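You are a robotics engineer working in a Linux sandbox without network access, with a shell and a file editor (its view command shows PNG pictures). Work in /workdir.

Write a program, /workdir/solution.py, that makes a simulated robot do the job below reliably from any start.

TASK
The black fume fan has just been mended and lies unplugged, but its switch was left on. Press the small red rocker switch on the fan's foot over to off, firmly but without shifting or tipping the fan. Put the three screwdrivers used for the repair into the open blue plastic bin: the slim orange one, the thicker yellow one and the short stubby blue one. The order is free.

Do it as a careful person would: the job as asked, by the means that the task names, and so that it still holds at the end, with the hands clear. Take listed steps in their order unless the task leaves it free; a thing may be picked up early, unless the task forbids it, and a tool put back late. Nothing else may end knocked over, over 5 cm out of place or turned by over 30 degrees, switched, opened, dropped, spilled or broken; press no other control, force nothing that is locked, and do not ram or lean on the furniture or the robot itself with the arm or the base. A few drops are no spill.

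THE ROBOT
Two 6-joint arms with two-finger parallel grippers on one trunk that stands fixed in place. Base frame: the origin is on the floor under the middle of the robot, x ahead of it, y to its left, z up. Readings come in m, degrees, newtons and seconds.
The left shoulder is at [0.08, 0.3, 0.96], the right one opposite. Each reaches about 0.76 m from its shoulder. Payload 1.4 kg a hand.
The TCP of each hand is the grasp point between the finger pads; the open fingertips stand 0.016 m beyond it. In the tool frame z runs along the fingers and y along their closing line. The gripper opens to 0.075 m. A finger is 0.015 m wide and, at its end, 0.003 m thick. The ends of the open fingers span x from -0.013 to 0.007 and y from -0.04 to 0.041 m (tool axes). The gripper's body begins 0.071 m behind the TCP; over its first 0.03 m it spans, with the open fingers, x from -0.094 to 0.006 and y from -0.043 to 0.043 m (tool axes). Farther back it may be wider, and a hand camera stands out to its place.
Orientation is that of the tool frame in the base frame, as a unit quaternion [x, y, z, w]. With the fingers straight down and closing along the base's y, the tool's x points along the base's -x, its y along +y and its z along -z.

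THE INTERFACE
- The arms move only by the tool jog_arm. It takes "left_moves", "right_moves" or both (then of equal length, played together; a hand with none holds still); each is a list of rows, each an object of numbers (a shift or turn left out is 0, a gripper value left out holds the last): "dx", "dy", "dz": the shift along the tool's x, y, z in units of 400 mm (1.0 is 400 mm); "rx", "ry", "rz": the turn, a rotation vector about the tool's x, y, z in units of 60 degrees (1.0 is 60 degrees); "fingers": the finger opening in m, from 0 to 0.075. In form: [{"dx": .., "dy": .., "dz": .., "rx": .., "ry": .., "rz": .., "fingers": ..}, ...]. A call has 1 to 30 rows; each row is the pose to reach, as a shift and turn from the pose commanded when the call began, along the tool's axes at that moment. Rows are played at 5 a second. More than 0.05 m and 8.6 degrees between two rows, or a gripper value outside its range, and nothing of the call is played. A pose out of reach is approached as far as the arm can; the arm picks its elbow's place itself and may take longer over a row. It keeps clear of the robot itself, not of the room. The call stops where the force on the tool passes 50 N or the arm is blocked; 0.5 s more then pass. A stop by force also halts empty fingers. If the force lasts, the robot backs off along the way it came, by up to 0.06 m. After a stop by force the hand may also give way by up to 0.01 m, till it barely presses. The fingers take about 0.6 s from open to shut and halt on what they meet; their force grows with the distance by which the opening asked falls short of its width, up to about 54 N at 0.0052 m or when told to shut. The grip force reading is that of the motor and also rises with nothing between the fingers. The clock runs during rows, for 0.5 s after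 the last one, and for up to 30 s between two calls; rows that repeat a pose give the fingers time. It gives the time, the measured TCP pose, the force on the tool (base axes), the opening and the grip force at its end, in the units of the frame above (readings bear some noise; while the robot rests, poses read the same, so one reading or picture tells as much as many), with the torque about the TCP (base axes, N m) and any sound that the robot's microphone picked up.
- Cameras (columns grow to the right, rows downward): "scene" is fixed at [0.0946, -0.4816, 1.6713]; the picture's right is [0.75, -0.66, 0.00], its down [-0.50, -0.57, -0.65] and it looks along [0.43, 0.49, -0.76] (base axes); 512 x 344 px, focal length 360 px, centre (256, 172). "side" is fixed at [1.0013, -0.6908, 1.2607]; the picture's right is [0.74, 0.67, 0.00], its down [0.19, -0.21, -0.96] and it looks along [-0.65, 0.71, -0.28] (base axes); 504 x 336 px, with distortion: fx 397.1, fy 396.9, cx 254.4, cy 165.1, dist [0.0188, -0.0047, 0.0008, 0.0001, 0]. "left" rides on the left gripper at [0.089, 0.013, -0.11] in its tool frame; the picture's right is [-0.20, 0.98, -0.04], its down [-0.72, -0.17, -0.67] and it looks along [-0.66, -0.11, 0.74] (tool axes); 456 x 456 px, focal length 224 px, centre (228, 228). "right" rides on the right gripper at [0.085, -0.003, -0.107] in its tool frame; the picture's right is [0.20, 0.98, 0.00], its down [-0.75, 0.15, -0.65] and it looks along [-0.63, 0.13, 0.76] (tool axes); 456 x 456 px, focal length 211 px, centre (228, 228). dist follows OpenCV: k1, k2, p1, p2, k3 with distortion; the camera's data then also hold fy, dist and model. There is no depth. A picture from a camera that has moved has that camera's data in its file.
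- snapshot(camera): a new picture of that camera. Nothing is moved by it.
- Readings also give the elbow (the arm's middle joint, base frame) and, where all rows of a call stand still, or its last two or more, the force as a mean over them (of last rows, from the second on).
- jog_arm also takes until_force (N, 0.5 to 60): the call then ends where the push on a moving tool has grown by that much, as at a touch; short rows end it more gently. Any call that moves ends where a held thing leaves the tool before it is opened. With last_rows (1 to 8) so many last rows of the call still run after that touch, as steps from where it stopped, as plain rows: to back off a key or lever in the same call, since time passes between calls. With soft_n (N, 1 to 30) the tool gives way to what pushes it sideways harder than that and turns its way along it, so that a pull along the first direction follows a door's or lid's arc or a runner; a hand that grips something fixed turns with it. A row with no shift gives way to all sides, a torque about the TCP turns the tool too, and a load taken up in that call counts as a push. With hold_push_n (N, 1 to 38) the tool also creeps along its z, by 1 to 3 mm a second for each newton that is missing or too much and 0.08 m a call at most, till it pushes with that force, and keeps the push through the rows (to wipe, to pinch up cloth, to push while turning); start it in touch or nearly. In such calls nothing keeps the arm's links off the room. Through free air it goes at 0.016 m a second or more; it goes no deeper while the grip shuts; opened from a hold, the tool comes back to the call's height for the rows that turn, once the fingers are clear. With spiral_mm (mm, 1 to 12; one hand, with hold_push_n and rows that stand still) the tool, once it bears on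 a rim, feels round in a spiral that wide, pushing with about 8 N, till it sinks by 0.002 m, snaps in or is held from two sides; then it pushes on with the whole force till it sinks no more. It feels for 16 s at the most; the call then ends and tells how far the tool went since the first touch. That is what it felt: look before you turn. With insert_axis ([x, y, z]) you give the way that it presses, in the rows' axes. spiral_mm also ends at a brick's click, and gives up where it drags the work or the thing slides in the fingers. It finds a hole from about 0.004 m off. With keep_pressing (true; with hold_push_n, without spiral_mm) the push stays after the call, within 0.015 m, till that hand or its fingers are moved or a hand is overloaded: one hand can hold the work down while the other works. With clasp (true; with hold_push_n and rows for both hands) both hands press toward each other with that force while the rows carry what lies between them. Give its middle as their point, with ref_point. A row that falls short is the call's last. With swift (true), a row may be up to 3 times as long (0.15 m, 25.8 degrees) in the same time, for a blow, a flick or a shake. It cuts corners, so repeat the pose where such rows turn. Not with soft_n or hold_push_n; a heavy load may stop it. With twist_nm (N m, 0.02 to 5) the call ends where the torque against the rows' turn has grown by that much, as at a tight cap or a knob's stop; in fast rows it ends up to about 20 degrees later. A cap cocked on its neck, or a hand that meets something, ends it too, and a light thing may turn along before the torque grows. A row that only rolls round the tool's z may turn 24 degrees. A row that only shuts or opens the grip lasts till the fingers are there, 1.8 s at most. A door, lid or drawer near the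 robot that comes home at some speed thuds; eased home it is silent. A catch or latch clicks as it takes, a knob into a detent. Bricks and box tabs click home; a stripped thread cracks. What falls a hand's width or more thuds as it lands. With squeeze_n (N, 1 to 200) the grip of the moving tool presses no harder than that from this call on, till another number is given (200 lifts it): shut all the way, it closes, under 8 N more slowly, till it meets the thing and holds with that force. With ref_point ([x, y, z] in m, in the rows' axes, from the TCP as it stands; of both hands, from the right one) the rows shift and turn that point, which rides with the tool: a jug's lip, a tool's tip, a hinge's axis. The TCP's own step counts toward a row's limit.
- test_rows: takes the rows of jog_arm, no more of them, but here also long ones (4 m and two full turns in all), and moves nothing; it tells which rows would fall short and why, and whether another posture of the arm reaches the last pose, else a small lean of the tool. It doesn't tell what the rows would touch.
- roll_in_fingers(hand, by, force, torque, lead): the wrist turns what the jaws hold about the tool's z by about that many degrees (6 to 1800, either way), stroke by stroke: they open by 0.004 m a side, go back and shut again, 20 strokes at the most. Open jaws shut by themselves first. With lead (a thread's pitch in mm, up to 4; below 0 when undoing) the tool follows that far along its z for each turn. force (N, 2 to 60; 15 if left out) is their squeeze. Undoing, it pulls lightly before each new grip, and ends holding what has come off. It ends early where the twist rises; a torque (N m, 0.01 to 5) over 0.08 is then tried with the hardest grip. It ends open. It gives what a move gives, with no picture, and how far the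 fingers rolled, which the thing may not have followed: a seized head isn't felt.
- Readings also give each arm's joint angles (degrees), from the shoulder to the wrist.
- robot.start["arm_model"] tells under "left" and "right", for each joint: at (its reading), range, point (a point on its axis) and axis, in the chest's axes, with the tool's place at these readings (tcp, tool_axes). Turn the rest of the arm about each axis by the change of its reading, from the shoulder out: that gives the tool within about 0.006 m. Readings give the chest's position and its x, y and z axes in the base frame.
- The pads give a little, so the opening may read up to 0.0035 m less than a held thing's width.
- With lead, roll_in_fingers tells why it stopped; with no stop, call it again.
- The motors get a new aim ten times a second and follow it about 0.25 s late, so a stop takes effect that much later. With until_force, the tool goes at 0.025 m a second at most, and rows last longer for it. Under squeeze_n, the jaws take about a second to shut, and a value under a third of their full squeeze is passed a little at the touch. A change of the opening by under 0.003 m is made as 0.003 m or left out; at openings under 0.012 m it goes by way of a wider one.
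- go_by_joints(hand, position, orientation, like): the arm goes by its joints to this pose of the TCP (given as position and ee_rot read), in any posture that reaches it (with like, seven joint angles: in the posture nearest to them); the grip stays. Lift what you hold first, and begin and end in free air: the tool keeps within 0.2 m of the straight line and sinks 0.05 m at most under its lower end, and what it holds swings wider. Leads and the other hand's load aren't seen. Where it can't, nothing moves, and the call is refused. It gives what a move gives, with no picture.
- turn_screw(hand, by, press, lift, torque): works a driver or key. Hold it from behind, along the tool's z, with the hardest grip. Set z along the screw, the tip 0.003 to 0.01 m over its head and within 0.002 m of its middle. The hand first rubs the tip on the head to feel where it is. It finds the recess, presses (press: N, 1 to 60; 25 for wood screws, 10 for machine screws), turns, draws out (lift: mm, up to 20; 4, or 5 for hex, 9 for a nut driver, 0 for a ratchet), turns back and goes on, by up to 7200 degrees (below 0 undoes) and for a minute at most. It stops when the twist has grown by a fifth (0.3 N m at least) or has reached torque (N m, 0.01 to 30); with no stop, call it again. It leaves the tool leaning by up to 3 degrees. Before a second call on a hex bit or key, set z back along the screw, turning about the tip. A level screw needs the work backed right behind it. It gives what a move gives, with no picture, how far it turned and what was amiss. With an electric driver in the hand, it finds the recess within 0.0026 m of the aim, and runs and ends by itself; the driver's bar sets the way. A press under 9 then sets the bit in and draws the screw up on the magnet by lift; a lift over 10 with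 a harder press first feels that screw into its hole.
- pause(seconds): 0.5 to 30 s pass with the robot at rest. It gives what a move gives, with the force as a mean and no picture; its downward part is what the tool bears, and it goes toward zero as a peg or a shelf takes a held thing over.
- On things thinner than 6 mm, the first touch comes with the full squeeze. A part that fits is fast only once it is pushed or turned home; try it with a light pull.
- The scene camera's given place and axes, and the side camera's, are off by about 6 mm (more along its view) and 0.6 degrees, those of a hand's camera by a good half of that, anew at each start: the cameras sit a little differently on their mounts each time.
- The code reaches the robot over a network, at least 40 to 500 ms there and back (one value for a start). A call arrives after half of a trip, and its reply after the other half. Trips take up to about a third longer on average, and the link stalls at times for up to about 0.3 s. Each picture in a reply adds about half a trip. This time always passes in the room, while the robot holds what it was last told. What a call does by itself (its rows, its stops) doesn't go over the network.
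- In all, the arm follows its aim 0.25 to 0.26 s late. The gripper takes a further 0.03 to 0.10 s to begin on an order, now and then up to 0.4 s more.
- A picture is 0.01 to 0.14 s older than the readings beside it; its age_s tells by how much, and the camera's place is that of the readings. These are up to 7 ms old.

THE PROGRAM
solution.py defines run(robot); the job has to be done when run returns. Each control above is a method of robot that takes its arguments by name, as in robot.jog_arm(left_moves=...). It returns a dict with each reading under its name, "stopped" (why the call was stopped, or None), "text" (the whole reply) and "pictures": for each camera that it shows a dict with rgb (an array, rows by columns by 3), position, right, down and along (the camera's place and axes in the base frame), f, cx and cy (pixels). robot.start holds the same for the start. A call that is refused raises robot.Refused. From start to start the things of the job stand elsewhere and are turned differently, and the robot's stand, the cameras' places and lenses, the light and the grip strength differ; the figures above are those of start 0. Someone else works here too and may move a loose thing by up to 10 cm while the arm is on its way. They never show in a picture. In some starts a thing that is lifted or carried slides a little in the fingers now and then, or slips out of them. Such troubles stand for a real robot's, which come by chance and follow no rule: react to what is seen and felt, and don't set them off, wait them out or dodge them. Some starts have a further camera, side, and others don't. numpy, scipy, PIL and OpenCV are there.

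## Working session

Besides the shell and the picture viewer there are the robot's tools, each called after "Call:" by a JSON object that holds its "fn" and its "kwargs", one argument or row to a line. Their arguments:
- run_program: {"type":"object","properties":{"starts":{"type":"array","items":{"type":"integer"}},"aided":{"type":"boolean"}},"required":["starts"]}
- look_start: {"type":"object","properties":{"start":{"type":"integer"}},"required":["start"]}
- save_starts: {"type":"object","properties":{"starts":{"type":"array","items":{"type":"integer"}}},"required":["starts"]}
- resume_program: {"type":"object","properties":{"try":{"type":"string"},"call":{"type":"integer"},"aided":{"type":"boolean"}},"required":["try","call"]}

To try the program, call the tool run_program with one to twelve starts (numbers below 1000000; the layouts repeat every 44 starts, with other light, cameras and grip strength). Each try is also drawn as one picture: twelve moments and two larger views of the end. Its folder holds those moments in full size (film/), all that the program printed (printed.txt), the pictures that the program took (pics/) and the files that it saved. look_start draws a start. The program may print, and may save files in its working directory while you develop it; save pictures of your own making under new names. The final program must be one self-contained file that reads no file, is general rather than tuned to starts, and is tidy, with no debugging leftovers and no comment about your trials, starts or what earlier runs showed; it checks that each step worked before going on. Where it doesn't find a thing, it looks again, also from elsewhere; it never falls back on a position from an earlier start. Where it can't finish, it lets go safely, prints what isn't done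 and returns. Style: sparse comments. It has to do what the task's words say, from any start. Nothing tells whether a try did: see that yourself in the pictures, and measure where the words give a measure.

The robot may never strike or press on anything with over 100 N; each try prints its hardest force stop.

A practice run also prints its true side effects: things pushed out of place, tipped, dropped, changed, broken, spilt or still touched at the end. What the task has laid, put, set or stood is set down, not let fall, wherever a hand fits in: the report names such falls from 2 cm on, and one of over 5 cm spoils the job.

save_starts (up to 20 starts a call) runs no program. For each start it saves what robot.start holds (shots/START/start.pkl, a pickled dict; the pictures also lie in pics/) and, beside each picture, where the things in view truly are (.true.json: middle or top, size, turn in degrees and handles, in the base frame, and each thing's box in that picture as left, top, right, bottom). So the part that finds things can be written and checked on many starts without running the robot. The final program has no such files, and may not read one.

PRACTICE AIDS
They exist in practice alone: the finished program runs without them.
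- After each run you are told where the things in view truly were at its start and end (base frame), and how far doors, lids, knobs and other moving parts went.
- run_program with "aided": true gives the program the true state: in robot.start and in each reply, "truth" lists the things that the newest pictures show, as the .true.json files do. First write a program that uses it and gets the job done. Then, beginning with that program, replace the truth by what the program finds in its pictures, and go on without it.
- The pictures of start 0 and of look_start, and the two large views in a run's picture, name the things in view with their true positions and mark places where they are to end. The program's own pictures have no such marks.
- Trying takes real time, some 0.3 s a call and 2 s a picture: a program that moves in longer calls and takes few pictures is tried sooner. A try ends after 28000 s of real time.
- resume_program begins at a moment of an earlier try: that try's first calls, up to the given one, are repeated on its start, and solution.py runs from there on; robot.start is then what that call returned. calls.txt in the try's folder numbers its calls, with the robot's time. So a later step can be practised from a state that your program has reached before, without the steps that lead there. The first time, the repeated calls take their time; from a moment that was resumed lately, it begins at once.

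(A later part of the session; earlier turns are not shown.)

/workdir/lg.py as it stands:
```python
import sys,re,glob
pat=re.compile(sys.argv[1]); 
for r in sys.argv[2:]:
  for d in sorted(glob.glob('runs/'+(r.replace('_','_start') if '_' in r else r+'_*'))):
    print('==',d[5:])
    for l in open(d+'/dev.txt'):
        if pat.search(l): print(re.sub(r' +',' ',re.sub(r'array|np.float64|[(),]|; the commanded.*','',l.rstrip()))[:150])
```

```bash
cd /workdir && python lg.py '^(?!.*lower)' 017_16 | head -70
```

```text
== 017_start16
[19] seen stubby 0.84 [531. 122.] -167
[19] seen yellow 0.8 [646. -71.] 3
[19] seen orange 0.72 [690. -8.] 170
[19] press left 0.0 36
[26] touch 0.002 [-0.6 -0.2 0.5] [-0.8 0. 2.2]
[27] touch 0.007 [-1. 0.4 2.1] [-8. 3.6 0.4]
[28] touch 0.012 [-0.9 0.3 6.9] [ 0.4 -1.1 4.2]
[29] tip [-0.9 0.3 -5.1] miss [-4.7 -0.9 0. ] h 28.9
[35] touch 0.002 [-1.2 0.1 2.8] [-1. -0.2 2.8]
[36] touch 0.007 [-0.9 -0.4 7.6] [-7.5 3.2 2.7]
[37] tip [-0.9 -0.4 0.6] miss [ 0.5 -3.7 0. ] h 29.5
[38] push 3 [-0.8 -1.3 -0.4] [-0.3 -0.4 3.5]
[39] push 4.5 [-1. -1. -1.] [ 1.3 -1.4 4.8]
[40] push 6 [-1.5 -1.6 -1.6] [-1.3 0.8 4.9]
[41] push 8 [-1.6 -1.3 -2.6] [-3. 1.2 7.2]
[42] push 11 [-2.7 -1.8 -4. ] [-2.6 0.2 9.4]
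[43] push 14 [-3.5 -1.1 -5.2] [ 1. 0. 12.2]
[44] FAILED a move was refused row 1 steps farther than a row can; nothing moved
[46] press left 0.0 36
[47] FAILED a move was refused row 1 steps farther than a row can; nothing moved
[50] FAILED a move was refused row 1 steps farther than a row can; nothing moved
[53] FAILED a move was refused row 1 steps farther than a row can; nothing moved
[56] FAILED a move was refused row 1 steps farther than a row can; nothing moved
[59] FAILED a move was refused row 1 steps farther than a row can; nothing moved
[62] FAILED a move was refused row 1 steps farther than a row can; nothing moved
[65] FAILED a move was refused row 1 steps farther than a row can; nothing moved
[67] press left 0.0 36
[68] FAILED a move was refused row 1 steps farther than a row can; nothing moved
[70] press left 0.0 36
[71] FAILED a move was refused row 1 steps farther than a row can; nothing moved
[74] FAILED a move was refused row 1 steps farther than a row can; nothing moved
[77] FAILED a move was refused row 1 steps farther than a row can; nothing moved
[80] FAILED a move was refused row 1 steps farther than a row can; nothing moved
[83] FAILED a move was refused row 1 steps farther than a row can; nothing moved
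[86] FAILED a move was refused row 1 steps farther than a row can; nothing moved
[89] FAILED a move was refused row 1 steps farther than a row can; nothing moved
[91] press left 0.0 36
[92] FAILED a move was refused row 1 steps farther than a row can; nothing moved
[94] press left 0.0 36
[95] FAILED a move was refused row 1 steps farther than a row can; nothing moved
[98] FAILED a move was refused row 1 steps farther than a row can; nothing moved
[101] FAILED a move was refused row 1 steps farther than a row can; nothing moved
[104] FAILED a move was refused row 1 steps farther than a row can; nothing moved
[107] FAILED a move was refused row 1 steps farther than a row can; nothing moved
[110] FAILED a move was refused row 1 steps farther than a row can; nothing moved
[113] FAILED a move was refused row 1 steps farther than a row can; nothing moved
```

```bash
cd /workdir && ls && wc -l src/* && cat src/g_robot.py
```

```text
ba.py
ba2.py
build.py
cache
common.py
dev.py
dev_tail.py
ed.py
exp1.py
exp2.py
exp_head.py
kin.py
lg.py
lk.py
mont.py
o1.txt
o2.txt
pics
runs
shots
solution.py
src
src_v1
start0
t1.py
t10.py
t11.py
t12.py
t13.py
t14.py
t15.py
t16.py
t17.py
t18.py
t19.py
t2.py
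t20.py
t3.py
t4.py
t5.py
t6.py
t7.py
t8.py
t9.py
tab.py
v
  203 src/a_geometry.py
  121 src/b_views.py
   96 src/c_calibrate.py
  152 src/d_world.py
  320 src/e_find.py
  279 src/f_plan.py
  155 src/g_robot.py
  401 src/h_job.py
 1727 total


# ---------------------------------------------------------------- the robot

PLAY = rad([0.2, 0.5, 0.45, 0.45, 0.35, 0.3])  # by which friction leaves each joint short of its aim
STIFFNESS = np.array([80, 80, 80, 10, 10, 10])  # N m a radian
FULL_SQUEEZE, LIGHT_SQUEEZE = 200, 7


class Arm:
    """Goal is the posture wanted; aim is the one commanded, which leads it by the joints' play."""

    def __init__(self, name, start):
        self.name, self.side = name, 1 if name == "left" else -1
        self.ideal = self.real = Kinematics(start["arm_model"][name], np.array(start["chest position"]))
        self.held = None
        self.read(start)
        self.aim = self.goal = self.joints
        view, (p, R) = View(start["pictures"][name]), self.ideal.pose(self.joints)
        self.eye, self.lens = (view.eye - p) @ R, R.T @ view.axes

    def read(self, reply):
        p, R = np.array(reply[f"{self.name}_position"]), Rot.from_quat(reply[f"{self.name}_ee_rot"]).as_matrix()
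        self.joints = self.ideal.solve(p, R)[0]
        self.opening = reply[f"{self.name}_grip_width"]
        self.force = np.array(reply.get(f"{self.name}_mean force", reply[f"{self.name}_ft_force"]))  #DEV
        if self.opening < 0.0015 or "left the tool" in str(reply.get("stopped")):
            self.held = None

    def camera_pose(self, joints):
        p, R = self.real.pose(joints)
        return p + R @ self.eye, R @ self.lens

    def fingertip(self, joints):
        p, R = self.real.pose(joints)
        return p + R @ FINGERTIP

    def posture(self, x, y, z, heading, pitch, lean=0):
        """Joint angles for a pose that is given for the left arm and mirrored for the right."""
        frame = tool_frame(*rad([self.side * heading, pitch, self.side * lean]))
        return self.ideal.solve(np.array([x, self.side * y, z]), frame)[0]

    def line(self, p, R):
        """Joint waypoints along a straight line to a pose."""
        p0, R0 = self.real.pose(self.goal)
        shares = np.linspace(0, 1, 9)[1:, None]
        frames = R0 @ Rot.from_rotvec(shares * Rot.from_matrix(R0.T @ R).as_rotvec()).as_matrix()
        q, slack = self.real.solve_leaning(p0 + shares * (p - p0), frames)
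        if slack.min() < -0.006:
            raise Failed("the arm does not reach that far")
        return q

    @property
    def lag(self):
        """How far the fingertip is from its goal."""
        return self.fingertip(self.joints) - self.fingertip(self.goal)


class Robot:
    def __init__(self, api):
        self.api = api
        self.left, self.right = self.arms = [Arm(name, api.start) for name in ("left", "right")]
        self.fixed = {name: View(picture) for name, picture in api.start["pictures"].items()
                      if name not in ("left", "right")}
        self.clicks = 0

    def look(self, camera):
        view = View(self.api.snapshot(camera=camera)["pictures"][camera])
        if camera in self.fixed:
            view.eye, view.axes = self.fixed[camera].eye, self.fixed[camera].axes
            self.fixed[camera] = view
        for arm in sorted(self.arms, key=lambda arm: arm.name != camera):
            if arm.name == camera:
                view.ride(arm, arm.joints, arm.opening)
            else:
                view.hide(body_spheres(arm, arm.joints))
                view.hide(finger_spheres(*arm.real.pose(arm.joints), arm.opening))
        return view

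    def send(self, aims, fingers=None, **options):
        """One jog_arm call that takes the arms through these postures; gives why it was cut short, if it was."""
        for arm, q in aims.items():
            (p0, R0), (p, R) = arm.ideal.pose(arm.aim), arm.ideal.pose(np.array(q))
            steps = np.c_[(p - p0) @ R0 / 0.4, Rot.from_matrix(R0.T @ R).as_rotvec(degrees=True) / 60]
            if fingers is not None:
                steps = np.c_[steps, np.broadcast_to(fingers, len(q))]
            options[f"{arm.name}_moves"] = [dict(zip(("dx", "dy", "dz", "rx", "ry", "rz", "fingers"), row))
                                            for row in steps.tolist()]
        try:
            reply = self.api.jog_arm(**options)
        except self.api.Refused as refusal:
            raise Failed(f"a move was refused ({refusal})") from None
        self.clicks += "click" in str(reply.get("heard"))
        trouble = reply["stopped"] or next((key for key in reply if "out of reach" in key), None)
        for arm in self.arms:
            arm.read(reply)
            if arm in aims:
                arm.aim, arm.goal = (arm.joints, arm.joints) if trouble else (aims[arm][-1], arm.goal)
        if reply["stopped"]:
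            raise Failed(reply["stopped"].split(";")[0])
        return trouble

    def move(self, ways, fingers=None, step=0.035):
        """Take each arm through its joint waypoints, by about this step a row, and let it come to rest."""
        paths, goals = {}, {arm: np.atleast_2d(way)[-1] for arm, way in ways.items()}
        for arm, way in ways.items():
            corners = np.vstack([arm.goal, way])
            q = np.concatenate(np.linspace(corners[:-1], corners[1:], 25, axis=1))
            p, R = arm.ideal.pose(q)
            turns = Rot.from_matrix(R[:-1].transpose(0, 2, 1) @ R[1:]).magnitude()
            rows = np.r_[0, np.cumsum(np.maximum(norm(np.diff(p, axis=0)) / step, turns / rad(6)) + 1e-9)]
            paths[arm] = interp1d(rows / rows[-1], q, axis=0), rows[-1]
        count = int(np.ceil(max(length for _, length in paths.values())))
        aims = {}
        for arm, (path, _) in paths.items():
            q = path(np.arange(1, count + 1) / count)
            before = np.vstack([[arm.joints] * 3, q])[:count]
            aims[arm] = q + PLAY * np.clip((q - before) / rad(0.2), -1, 1)
        for part in np.array_split(np.minimum(np.arange(count + 2), count - 1), (count + 31) // 30):
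            trouble = self.send({arm: q[part] for arm, q in aims.items()}, fingers)
            if trouble and max(norm(arm.fingertip(arm.joints) - arm.fingertip(goals[arm])) for arm in ways) > 0.015:
                raise Failed(trouble)
        for arm in ways:
            arm.goal = goals[arm]

    def slide(self, arm, p, R, fingers=None, step=0.015):
        self.move({arm: arm.line(p, R)}, fingers, step)

    def settle(self, arm, within=0.0025):
        """In free air, nudge the joints till the arm stands at its goal."""
        for _ in range(3):
            if within < norm(arm.lag) < 0.02:
                way = np.clip((arm.goal - arm.joints) / rad(0.2), -1, 1)
                self.send({arm: [arm.goal + way * np.clip(way * (arm.aim - arm.joints), 0.8 * PLAY, 3 * PLAY)] * 2})

    def lower(self, arm, p, R):
        """Go down to a pose step by step, no farther than a touch; gives the distance by which it falls short."""
        start = arm.real.pose(arm.goal)[0]
        for stop in np.linspace(start, p, 2 + int(norm(p - start) / 0.02))[1:]:
            self.slide(arm, stop, R, step=0.008)
            missing = arm.real.pose(arm.joints)[0] - p
            dev('    lower', round(missing[2] * 1e3), arm.lag * 1e3)  #DEV
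            if arm.lag[2] > 0.011:
                self.slide(arm, p + (missing[2] - 0.002) * UP, R)
                break
        return missing[2]

    def push(self, arm, force):
        """Bear on what the fingertip touches with this force, by the give of the joints."""
        levers = (arm.fingertip(arm.goal + 1e-4 * np.eye(6)) - arm.fingertip(arm.goal)) / 1e-4
        aim = arm.goal + levers @ force / STIFFNESS
        self.send({arm: [*np.linspace(arm.aim, aim, 4)[1:], aim]})

    def grip(self, arm, opening, squeeze=FULL_SQUEEZE):
        self.send({arm: [arm.aim] * 4}, opening, squeeze_n=squeeze)
```

```bash
cd /workdir && cat src/h_job.py
```

```text
# ---------------------------------------------------------------- the job

PARK = 0.27, 0.36, 1.09, 0, 24
AHEAD = 0.40, 0.28, 1.12, -10, 29
MIDDLE = 0.36, 0.08, 1.12, -10, 29
FORWARD = 0.45, 0.0, 1.11, -20, 37, -14
ACROSS = 0.46, 0.16, 1.11, -100, 10, 33
SAG = 0.003
TOO_COSTLY = 70


class Job:
    def __init__(self, api):
        self.robot = Robot(api)
        self.bench = None
        self.fan_off = False
        self.decoys = []

    # -- getting about

    def travel(self, arm, goal, fingers=None):
        """Move one arm through free air, with the other one parked."""
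        for other in self.robot.arms:
            if other is not arm:
                self.park(other)
        self.robot.move({arm: plan_way(self.bench, arm, goal, max(arm.opening, fingers or 0))}, fingers)

    def hover(self, arm, p, R, fingers=None):
        self.travel(arm, arm.real.solve_leaning(p, R)[0], fingers)
        self.robot.settle(arm, 0.005)

    def park(self, arm):
        goal = arm.posture(*PARK)
        if norm(arm.goal - goal) > 0.05:
            self.robot.move({arm: plan_way(self.bench, arm, goal, arm.opening) if self.bench else goal})

    def withdraw(self, arm):
        """Lift a hand that is low over the bench or in the bin."""
        bench, (p, R) = self.bench, arm.real.pose(arm.goal)
        if bench.bin_inside(p) > 0 and p[2] < bench.height + BIN_HOVER:
            self.robot.slide(arm, vector(*p[:2], bench.height + BIN_HOVER + 0.02), R)
        elif p[2] < bench.height + HOVER:
            self.robot.slide(arm, p + (bench.height + HOVER + 0.02 - p[2]) * unit(UP - R[:, 2]), R)

    # -- looking

    def look(self, camera):
        view = self.robot.look(camera)
        view.classify(self.bench.height)
        return view

    def look_from(self, arm, posture):
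        self.travel(arm, posture, None if arm.held else 0)
        return self.look(arm.name)

    def survey(self):
        """Look at the bench from many places, calibrate arms and cameras by that, and find everything."""
        robot, views = self.robot, []
        left, right = robot.arms
        stops = ({left: PARK, right: PARK}, {left: MIDDLE, right: AHEAD}, {left: FORWARD}, {left: ACROSS},
                 {left: AHEAD, right: MIDDLE}, {right: FORWARD}, {right: ACROSS})
        for stop in stops:
            robot.move({arm: arm.posture(*pose) for arm, pose in stop.items()}, fingers=0)
            views += [robot.look(camera) for camera in [arm.name for arm in stop] + ([] if views else list(robot.fixed))]
        for arm in robot.arms:
            centre_camera(arm, [view for view in views if view.arm is arm])
        height = bench_height(calibrate(robot.arms, views))
        for view in views:
            view.classify(height)
        self.bench = Bench(height, find_bin(views, height), *find_fan(views, height), felt=height + SAG)
        map_bench(views, self.bench)
        self.note_drivers(views)

    def note_drivers(self, views):
        """Find the screwdrivers that are not in the bin yet; gives the kinds that are not seen."""
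        bench, missing = self.bench, []
        bench.lying.clear()
        for kind in KINDS:
            if kind not in bench.stowed:
                found = [(score - 0.12 * sum(d.kind is kind and norm(d.handle - driver.handle) < 0.025 for d in self.decoys),
                          driver) for score, driver in driver_candidates(views, bench, kind)]
                score, driver = max(found, key=itemgetter(0), default=(0, None))
                dev('seen', kind.name, round(score, 2), driver and ((driver.handle[:2] * 1e3).round(), dg(bearing(driver.axis))))  #DEV
                if score > 0.5:
                    bench.note(driver)
                else:
                    missing.append(kind)
        return missing

    def note_fixtures(self, views):
        """Follow the bin and the fan if they have been moved."""
        bench = self.bench
        with suppress(Failed):
            box = find_bin(views, bench.height)
            if norm(box.foot - bench.bin.foot) > 0.02:
                dev('BIN MOVED', (box.foot - bench.bin.foot) * 1e3)  #DEV
                bench.bin = Box(box.foot, bench.bin.yaw + wrap(2 * (box.yaw - bench.bin.yaw)) / 2, bench.bin.size)
        with suppress(Failed):
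            fan, switch = find_fan(views, bench.height)
            if norm(switch - bench.switch) > 0.015:
                dev('FAN MOVED', (switch - bench.switch) * 1e3)  #DEV
                bench.fan, bench.switch = fan, switch

    def look_round(self):
        """After a surprise, look from one place after another till everything is found again."""
        bench, (left, right) = self.bench, self.robot.arms
        views = []
        for arm in (right, left):
            views += [self.look_from(arm, arm.posture(*pose)) for pose in (ACROSS, FORWARD, MIDDLE, AHEAD)]
            views += [self.look(camera) for camera in self.robot.fixed]
            if arm is right:
                views.append(self.look(left.name))
                self.note_fixtures(views)
            missing = self.note_drivers(views)
            if not missing:
                return
        views = self.look_into_bin()
        for kind in missing:
            driver, match = find_in_bin(views, bench, kind)
            dev('  in bin?', kind.name, round(match, 2))  #DEV
            if match > 0.45:
                bench.stowed[kind] = driver.relative(*bench.bin.frame)

    def look_into_bin(self):
        bench, arm = self.bench, self.robot.right
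        for _ in range(3):
            views = [self.look_from(arm, plan_look(bench, arm, side)) for side in (1, -1)]
            before = bench.bin
            for shift in (0.025, 0.11, 0.025):
                bench.bin, filled = refit_bin(views, bench.bin, shift)
                if filled > 0.93 and norm(bench.bin.foot - before.foot) < 0.02:
                    break
            dev('bin', (bench.bin.foot - before.foot)[:2] * 1e3, dg(bench.bin.yaw - before.yaw), round(filled, 2))  #DEV
            if filled < 0.75:
                bench.bin = before
                raise Failed("the bin is not where it was")
            if norm(bench.bin.foot - before.foot) < 0.03:
                break
        if bench.knobs is None:
            bench.knobs = find_knobs(views, bench)
            dev('knobs', len(bench.knobs))  #DEV
        return views

    # -- the switch

    def switch_off(self):
        robot, bench = self.robot, self.bench
        R, cost, arm = min(((*plan_press(bench, arm), arm) for arm in robot.arms), key=itemgetter(1))
        dev('press', arm.name, round(cost, 1), dg(np.arccos(-R[2, 2])))  #DEV
        if cost > TOO_COSTLY:
            raise Failed("the switch is out of reach")
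        inward, behind = level(bench.fan.yaw), level(bearing(R[:, 0]))
        standoff = 0.06 * UP - 0.05 * inward + 0.02 * behind
        target = vector(*bench.switch[:2], bench.height + SAG + 0.031) + 0.006 * inward
        self.hover(arm, *pressing_pose(target + standoff, R), 0)
        target = rocker_end(self.look(arm.name), bench.fan, target, 0.035)
        robot.slide(arm, *pressing_pose(target + 0.02 * UP - 0.008 * inward, R))
        target = rocker_end(self.look(arm.name), bench.fan, target, 0.025)
        clicks = robot.clicks
        for _ in range(4):
            self.touch_down(arm, *pressing_pose(target, R), 0.0012)
            tip = arm.fingertip(arm.joints)
            old = target  #DEV
            target = rocker_end(self.look(arm.name), bench.fan, tip, 0.03)
            miss = (tip - target) @ turn(2, bench.fan.yaw)
            dev('  tip', (tip - old) * 1e3, 'miss', miss * 1e3, 'h', round((tip[2] - bench.height) * 1e3, 1))  #DEV
            if robot.clicks > clicks or (abs(miss[0]) < 0.002 and abs(miss[1]) < 0.005):
                break
            robot.slide(arm, *pressing_pose(tip + 0.012 * UP, R))
        else:
            raise Failed("the fingertip does not land on the rocker")
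        arm.goal = arm.joints
        for force in (3, 4.5, 6, 8, 11, 14):
            if robot.clicks == clicks:
                robot.push(arm, -force * UP)
                dev('  push', force, (arm.fingertip(arm.joints) - tip) * 1e3, arm.force)  #DEV
        robot.slide(arm, *pressing_pose(target + 0.02 * UP - 0.002 * inward, R))
        tilt = rocker_tilt(self.look(arm.name), bench.fan, target - 0.006 * inward - 0.003 * UP)
        dev('  clicked', robot.clicks > clicks, tilt is not None and dg(tilt))  #DEV
        self.fan_off = robot.clicks > clicks
        robot.slide(arm, *pressing_pose(target + standoff, R))
        if not self.fan_off:
            raise Failed("the rocker did not go over")

    def touch_down(self, arm, p, R, within):
        """Lower the hand till it bears lightly; gives the height at which it does, above the one expected."""
        self.robot.slide(arm, p + 0.012 * UP, R)
        self.robot.settle(arm, within)
        for depth in (0.002, 0.007, 0.012, 0.017):
            self.robot.slide(arm, p - depth * UP, R, step=0.006)
            dev('    touch', depth, arm.lag * 1e3, arm.force)  #DEV
            if arm.lag[2] > 0.0045:
                break
        return arm.lag[2] - depth

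    # -- the screwdrivers

    def aim(self, grasp, kind, views, lift):
        """Place a screwdriver by the hand's own pictures and suit the grasp to it."""
        bench, known = self.bench, self.bench.lying[kind]
        seen, _ = fit_driver(views, kind, vector(*known.handle[:2], bench.felt + 0.95 * kind.radius), 0.03,
                             bearing(known.axis) + rad([-25, 25]), lift)
        score = likeness(views[-1:], seen)
        dev('  aim', round(score, 2), (seen.handle - known.handle) * 1e3, dg(wrap(bearing(seen.axis) - bearing(known.axis))), round(seen.length * 1e3))  #DEV
        if score < 0.5:
            self.decoys.append(known)
            raise Failed(f"the {kind.name} screwdriver is not where it was")
        grasp, cost = adjust_grasp(bench, grasp, bench.note(seen))
        if cost > TOO_COSTLY:
            raise Failed(f"the {kind.name} screwdriver is out of reach")
        return grasp

    def pick(self, planned, kind):
        robot, bench, arm = self.robot, self.bench, planned.arm
        self.hover(arm, *planned.hover(bench, bench.lying[kind]), jaw_width(kind))
        views = [self.look(arm.name).without(bench.solids())]
        grasp = self.aim(planned, kind, views, 0)
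        robot.slide(arm, *grasp.hover(bench, bench.lying[kind], 0.045))
        p, R = grasp.pose(bench, bench.lying[kind])
        if robot.lower(arm, p + 0.022 * UP, R) > 0.011:
            raise Failed("something is in the way of the hand")
        views.append(self.look(arm.name).without(bench.solids()))
        grasp = self.aim(grasp, kind, views, 0.008)
        opening = min(2 * kind.radius + 0.016 + 0.03 * abs(np.sin(grasp.twist)), jaw_width(kind))
        stilt = (opening / 2 - kind.radius) * abs(R[2, 1]) * UP  # a leaning hand stands higher while it is open
        for _ in range(3):
            p, R = grasp.pose(bench, bench.lying[kind])
            robot.slide(arm, p + 0.02 * UP, R, opening)
            rise = self.touch_down(arm, p + stilt, R, 0.002)
            self.look(arm.name)  #DEV
            dev('  rise', round(rise * 1e3, 1), round((bench.felt + rise - bench.height) * 1e3, 1))  #DEV
            if bench.felt + rise > bench.height + 0.016:
                raise Failed("something is in the way of the fingers")
            bench.felt += rise
            grasp = self.aim(grasp, kind, views, 0.002)
            driver, there = bench.lying[kind], arm.real.pose(arm.joints)[0]
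            miss = (there - grasp.pose(bench, driver)[0]) @ turn(2, bearing(driver.axis))
            if abs(miss[0]) < 0.006 and abs(miss[1]) < 0.006:
                break
        robot.slide(arm, p + (rise - 0.003) * UP, R)
        robot.grip(arm, 0, LIGHT_SQUEEZE)
        slack = arm.opening - kind.width(grasp.share)
        dev('  grip', round(arm.opening * 1e3, 1), 'slack', round(slack * 1e3, 1), 'miss', miss * 1e3, arm.lag * 1e3)  #DEV
        if not -0.3 * kind.width(grasp.share) - 0.001 < slack < 0.008:
            robot.grip(arm, opening)
            raise Failed(f"the {kind.name} screwdriver is not between the fingers")
        robot.grip(arm, 0)
        arm.held = bench.lying.pop(kind).relative(*arm.real.pose(arm.joints)).between_fingers()
        robot.slide(arm, *grasp.hover(bench, driver))
        self.check_hold(arm)

    def check_hold(self, arm):
        """See that the screwdriver is in the hand, and follow it if it has slid; gives the picture."""
        if not arm.held:
            raise Failed("the screwdriver is no longer in the hand")
        view = self.look(arm.name)
        held, match = fit_held(view, arm.held)
        before = handle_match([view], arm.held.carried(view.tcp, view.tool))
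        dev('  hold', round(arm.opening * 1e3, 1), round(before, 2), round(match, 2), fit_held.dbg * (1e3, 1e3, 57.3))  #DEV
        if match > max(0.75, before + 0.12):
            arm.held = held
        return view

    def lay(self, arm, p, R, opening, shortfall):
        """Lower the screwdriver, let go if it is down within the shortfall, and rise; gives where it lies."""
        robot, above = self.robot, arm.real.pose(arm.goal)[0]
        missing = robot.lower(arm, p, R)
        dev('  down', round(missing * 1e3), arm.lag * 1e3, round(arm.opening * 1e3, 1))  #DEV
        self.look(arm.name)  #DEV
        laid = None
        if arm.held and missing < shortfall:
            laid, arm.held = arm.held.carried(*arm.real.pose(arm.joints)), None
            robot.grip(arm, opening)
        robot.slide(arm, above, R)
        self.look(arm.name)  #DEV
        return laid

    def lay_on_bench(self, arm, next_grasp):
        bench, kind = self.bench, arm.held.kind
        for attempt in range(3):
            spot, cost = plan_spot(bench, arm, arm.held, next_grasp)
            dev(f'  spot {cost:.1f} {spot.x:.2f} {spot.y:.2f} {dg(spot.yaw, spot.roll)}')  #DEV
            p, R = spot.pose(bench, arm.held)
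            self.hover(arm, p + 0.055 * UP, R)
            laid = self.lay(arm, p - 0.003 * UP, R, jaw_width(kind), 0.015 + 0.01 * attempt)
            if laid:
                bench.note(laid)
                return
            self.check_hold(arm)
            bench.clutter = np.vstack([bench.clutter, p])
        raise Failed(f"there is no room to set the {kind.name} screwdriver down")

    def lay_in_bin(self, arm, seed):
        """Gives where the screwdriver lies in the bin, or None if it does not go in as it is held."""
        bench, kind = self.bench, arm.held.kind
        blocked, bin_checked = 0, False
        for _ in range(6):
            held = arm.held
            berth, cost = plan_berth(bench, arm, held, seed)
            dev(f'  berth {cost:.1f} {berth.along:.1f} {berth.across:.1f} {dg(berth.yaw, berth.dip, berth.roll)} {berth.drop*1e3:.0f}')  #DEV
            if cost > TOO_COSTLY:
                break
            p, R = berth.pose(bench, held)
            self.hover(arm, p + BIN_HOVER * UP, R)
            box, filled = refit_bin([self.check_hold(arm)], bench.bin, 0.025)
            dev('  bin', (box.foot - bench.bin.foot)[:2] * 1e3, dg(box.yaw - bench.bin.yaw), round(filled, 2))  #DEV
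            if arm.held is not held:
                continue
            if bin_checked or (filled > 0.75 and norm(box.corners() - bench.bin.corners()).max() < 0.02):
                laid = self.lay(arm, p, R, release_width(kind), 0.016 + 0.006 * blocked)
                if laid:
                    return laid
                self.check_hold(arm)
                blocked += 1
                bench.wall = min(bench.wall + 0.003, 0.009)
            self.look_into_bin()
            self.check_hold(arm)
            bin_checked = True
        return None

    def easiest_grasp(self, kind):
        return min((plan_grasp(self.bench, arm, self.bench.lying[kind]) for arm in self.robot.arms), key=itemgetter(1))

    def stow(self, kind):
        """Lay a screwdriver into the bin, by way of another place on the bench if it has to be taken anew."""
        bench, right = self.bench, self.robot.right
        if bench.knobs is None:
            self.look_into_bin()
        for relays in range(4):
            if kind not in bench.lying:
                raise Failed(f"the {kind.name} screwdriver is not in sight")
            bench.felt = bench.height + SAG
            driver = bench.note(bench.lying[kind])
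            direct, cost, seed = plan_stowing(bench, right, driver)
            ideal, least, _ = plan_stowing(bench, right, driver, in_place=False)
            easy, effort = self.easiest_grasp(kind)
            dev(kind.name, f'direct {cost:.1f} {direct.share:.2f} {dg(direct.pivot, direct.roll, direct.twist)} ideal {least:.1f} {dg(ideal.pivot, ideal.twist)} easy {easy.arm.name} {effort:.1f} {easy.share:.2f} {dg(easy.pivot, easy.roll, easy.twist)}')  #DEV
            if cost < min(least + effort + 3 + 5 * relays, TOO_COSTLY):
                self.pick(direct, kind)
                laid = self.lay_in_bin(right, seed)
                if laid:
                    return self.check_stowed(laid)
                self.lay_on_bench(right, ideal)
            elif effort < TOO_COSTLY:
                self.pick(easy, kind)
                self.lay_on_bench(easy.arm, ideal)
            else:
                raise Failed(f"the {kind.name} screwdriver is out of reach")
        raise Failed(f"the {kind.name} screwdriver does not go into the bin")

    def check_stowed(self, laid):
        bench, kind = self.bench, laid.kind
        bench.stowed[kind] = laid.relative(*bench.bin.frame)
        driver, match = find_in_bin(self.look_into_bin(), bench, kind)
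        dev('  stowed', kind.name, round(match, 2), (driver.handle - laid.handle) * 1e3)  #DEV

    # -- the whole

    def free_hands(self):
        """Lift the hands clear, and set down what they still hold."""
        for arm in self.robot.arms:
            with suppress(Failed):
                self.withdraw(arm)
            if arm.held:
                self.lay_on_bench(arm, Grasp(arm, 0.25, 0, 0, 0))

    def undone(self):
        stowed = self.bench.stowed if self.bench else {}
        steps = {} if self.fan_off else {"switch the fan off": self.switch_off}
        return steps | {f"put the {kind.name} screwdriver into the bin": partial(self.stow, kind)
                        for kind in KINDS if kind not in stowed}

    def work(self):
        """Try the steps, turning to another when one keeps failing; gives the troubles met with each."""
        troubles = {name: [] for name in self.undone()}
        while steps := {name: step for name, step in self.undone().items() if len(troubles[name]) < 6}:
            name = min(steps, key=lambda name: len(troubles[name]) // 2)
            try:
                if self.bench is None:
                    self.survey()
                steps[name]()
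            except Failed as trouble:
                dev('FAILED', trouble)  #DEV
                troubles[name].append(trouble)
                if self.bench:
                    with suppress(Failed):
                        self.free_hands()
                        self.look_round()
        return troubles


def run(robot):
    job = Job(robot)
    troubles = job.work()
    for arm in job.robot.arms:
        with suppress(Failed):
            job.park(arm)
    for name in job.undone():
        print(f"Not done: {name} ({troubles[name][-1]}).")
```

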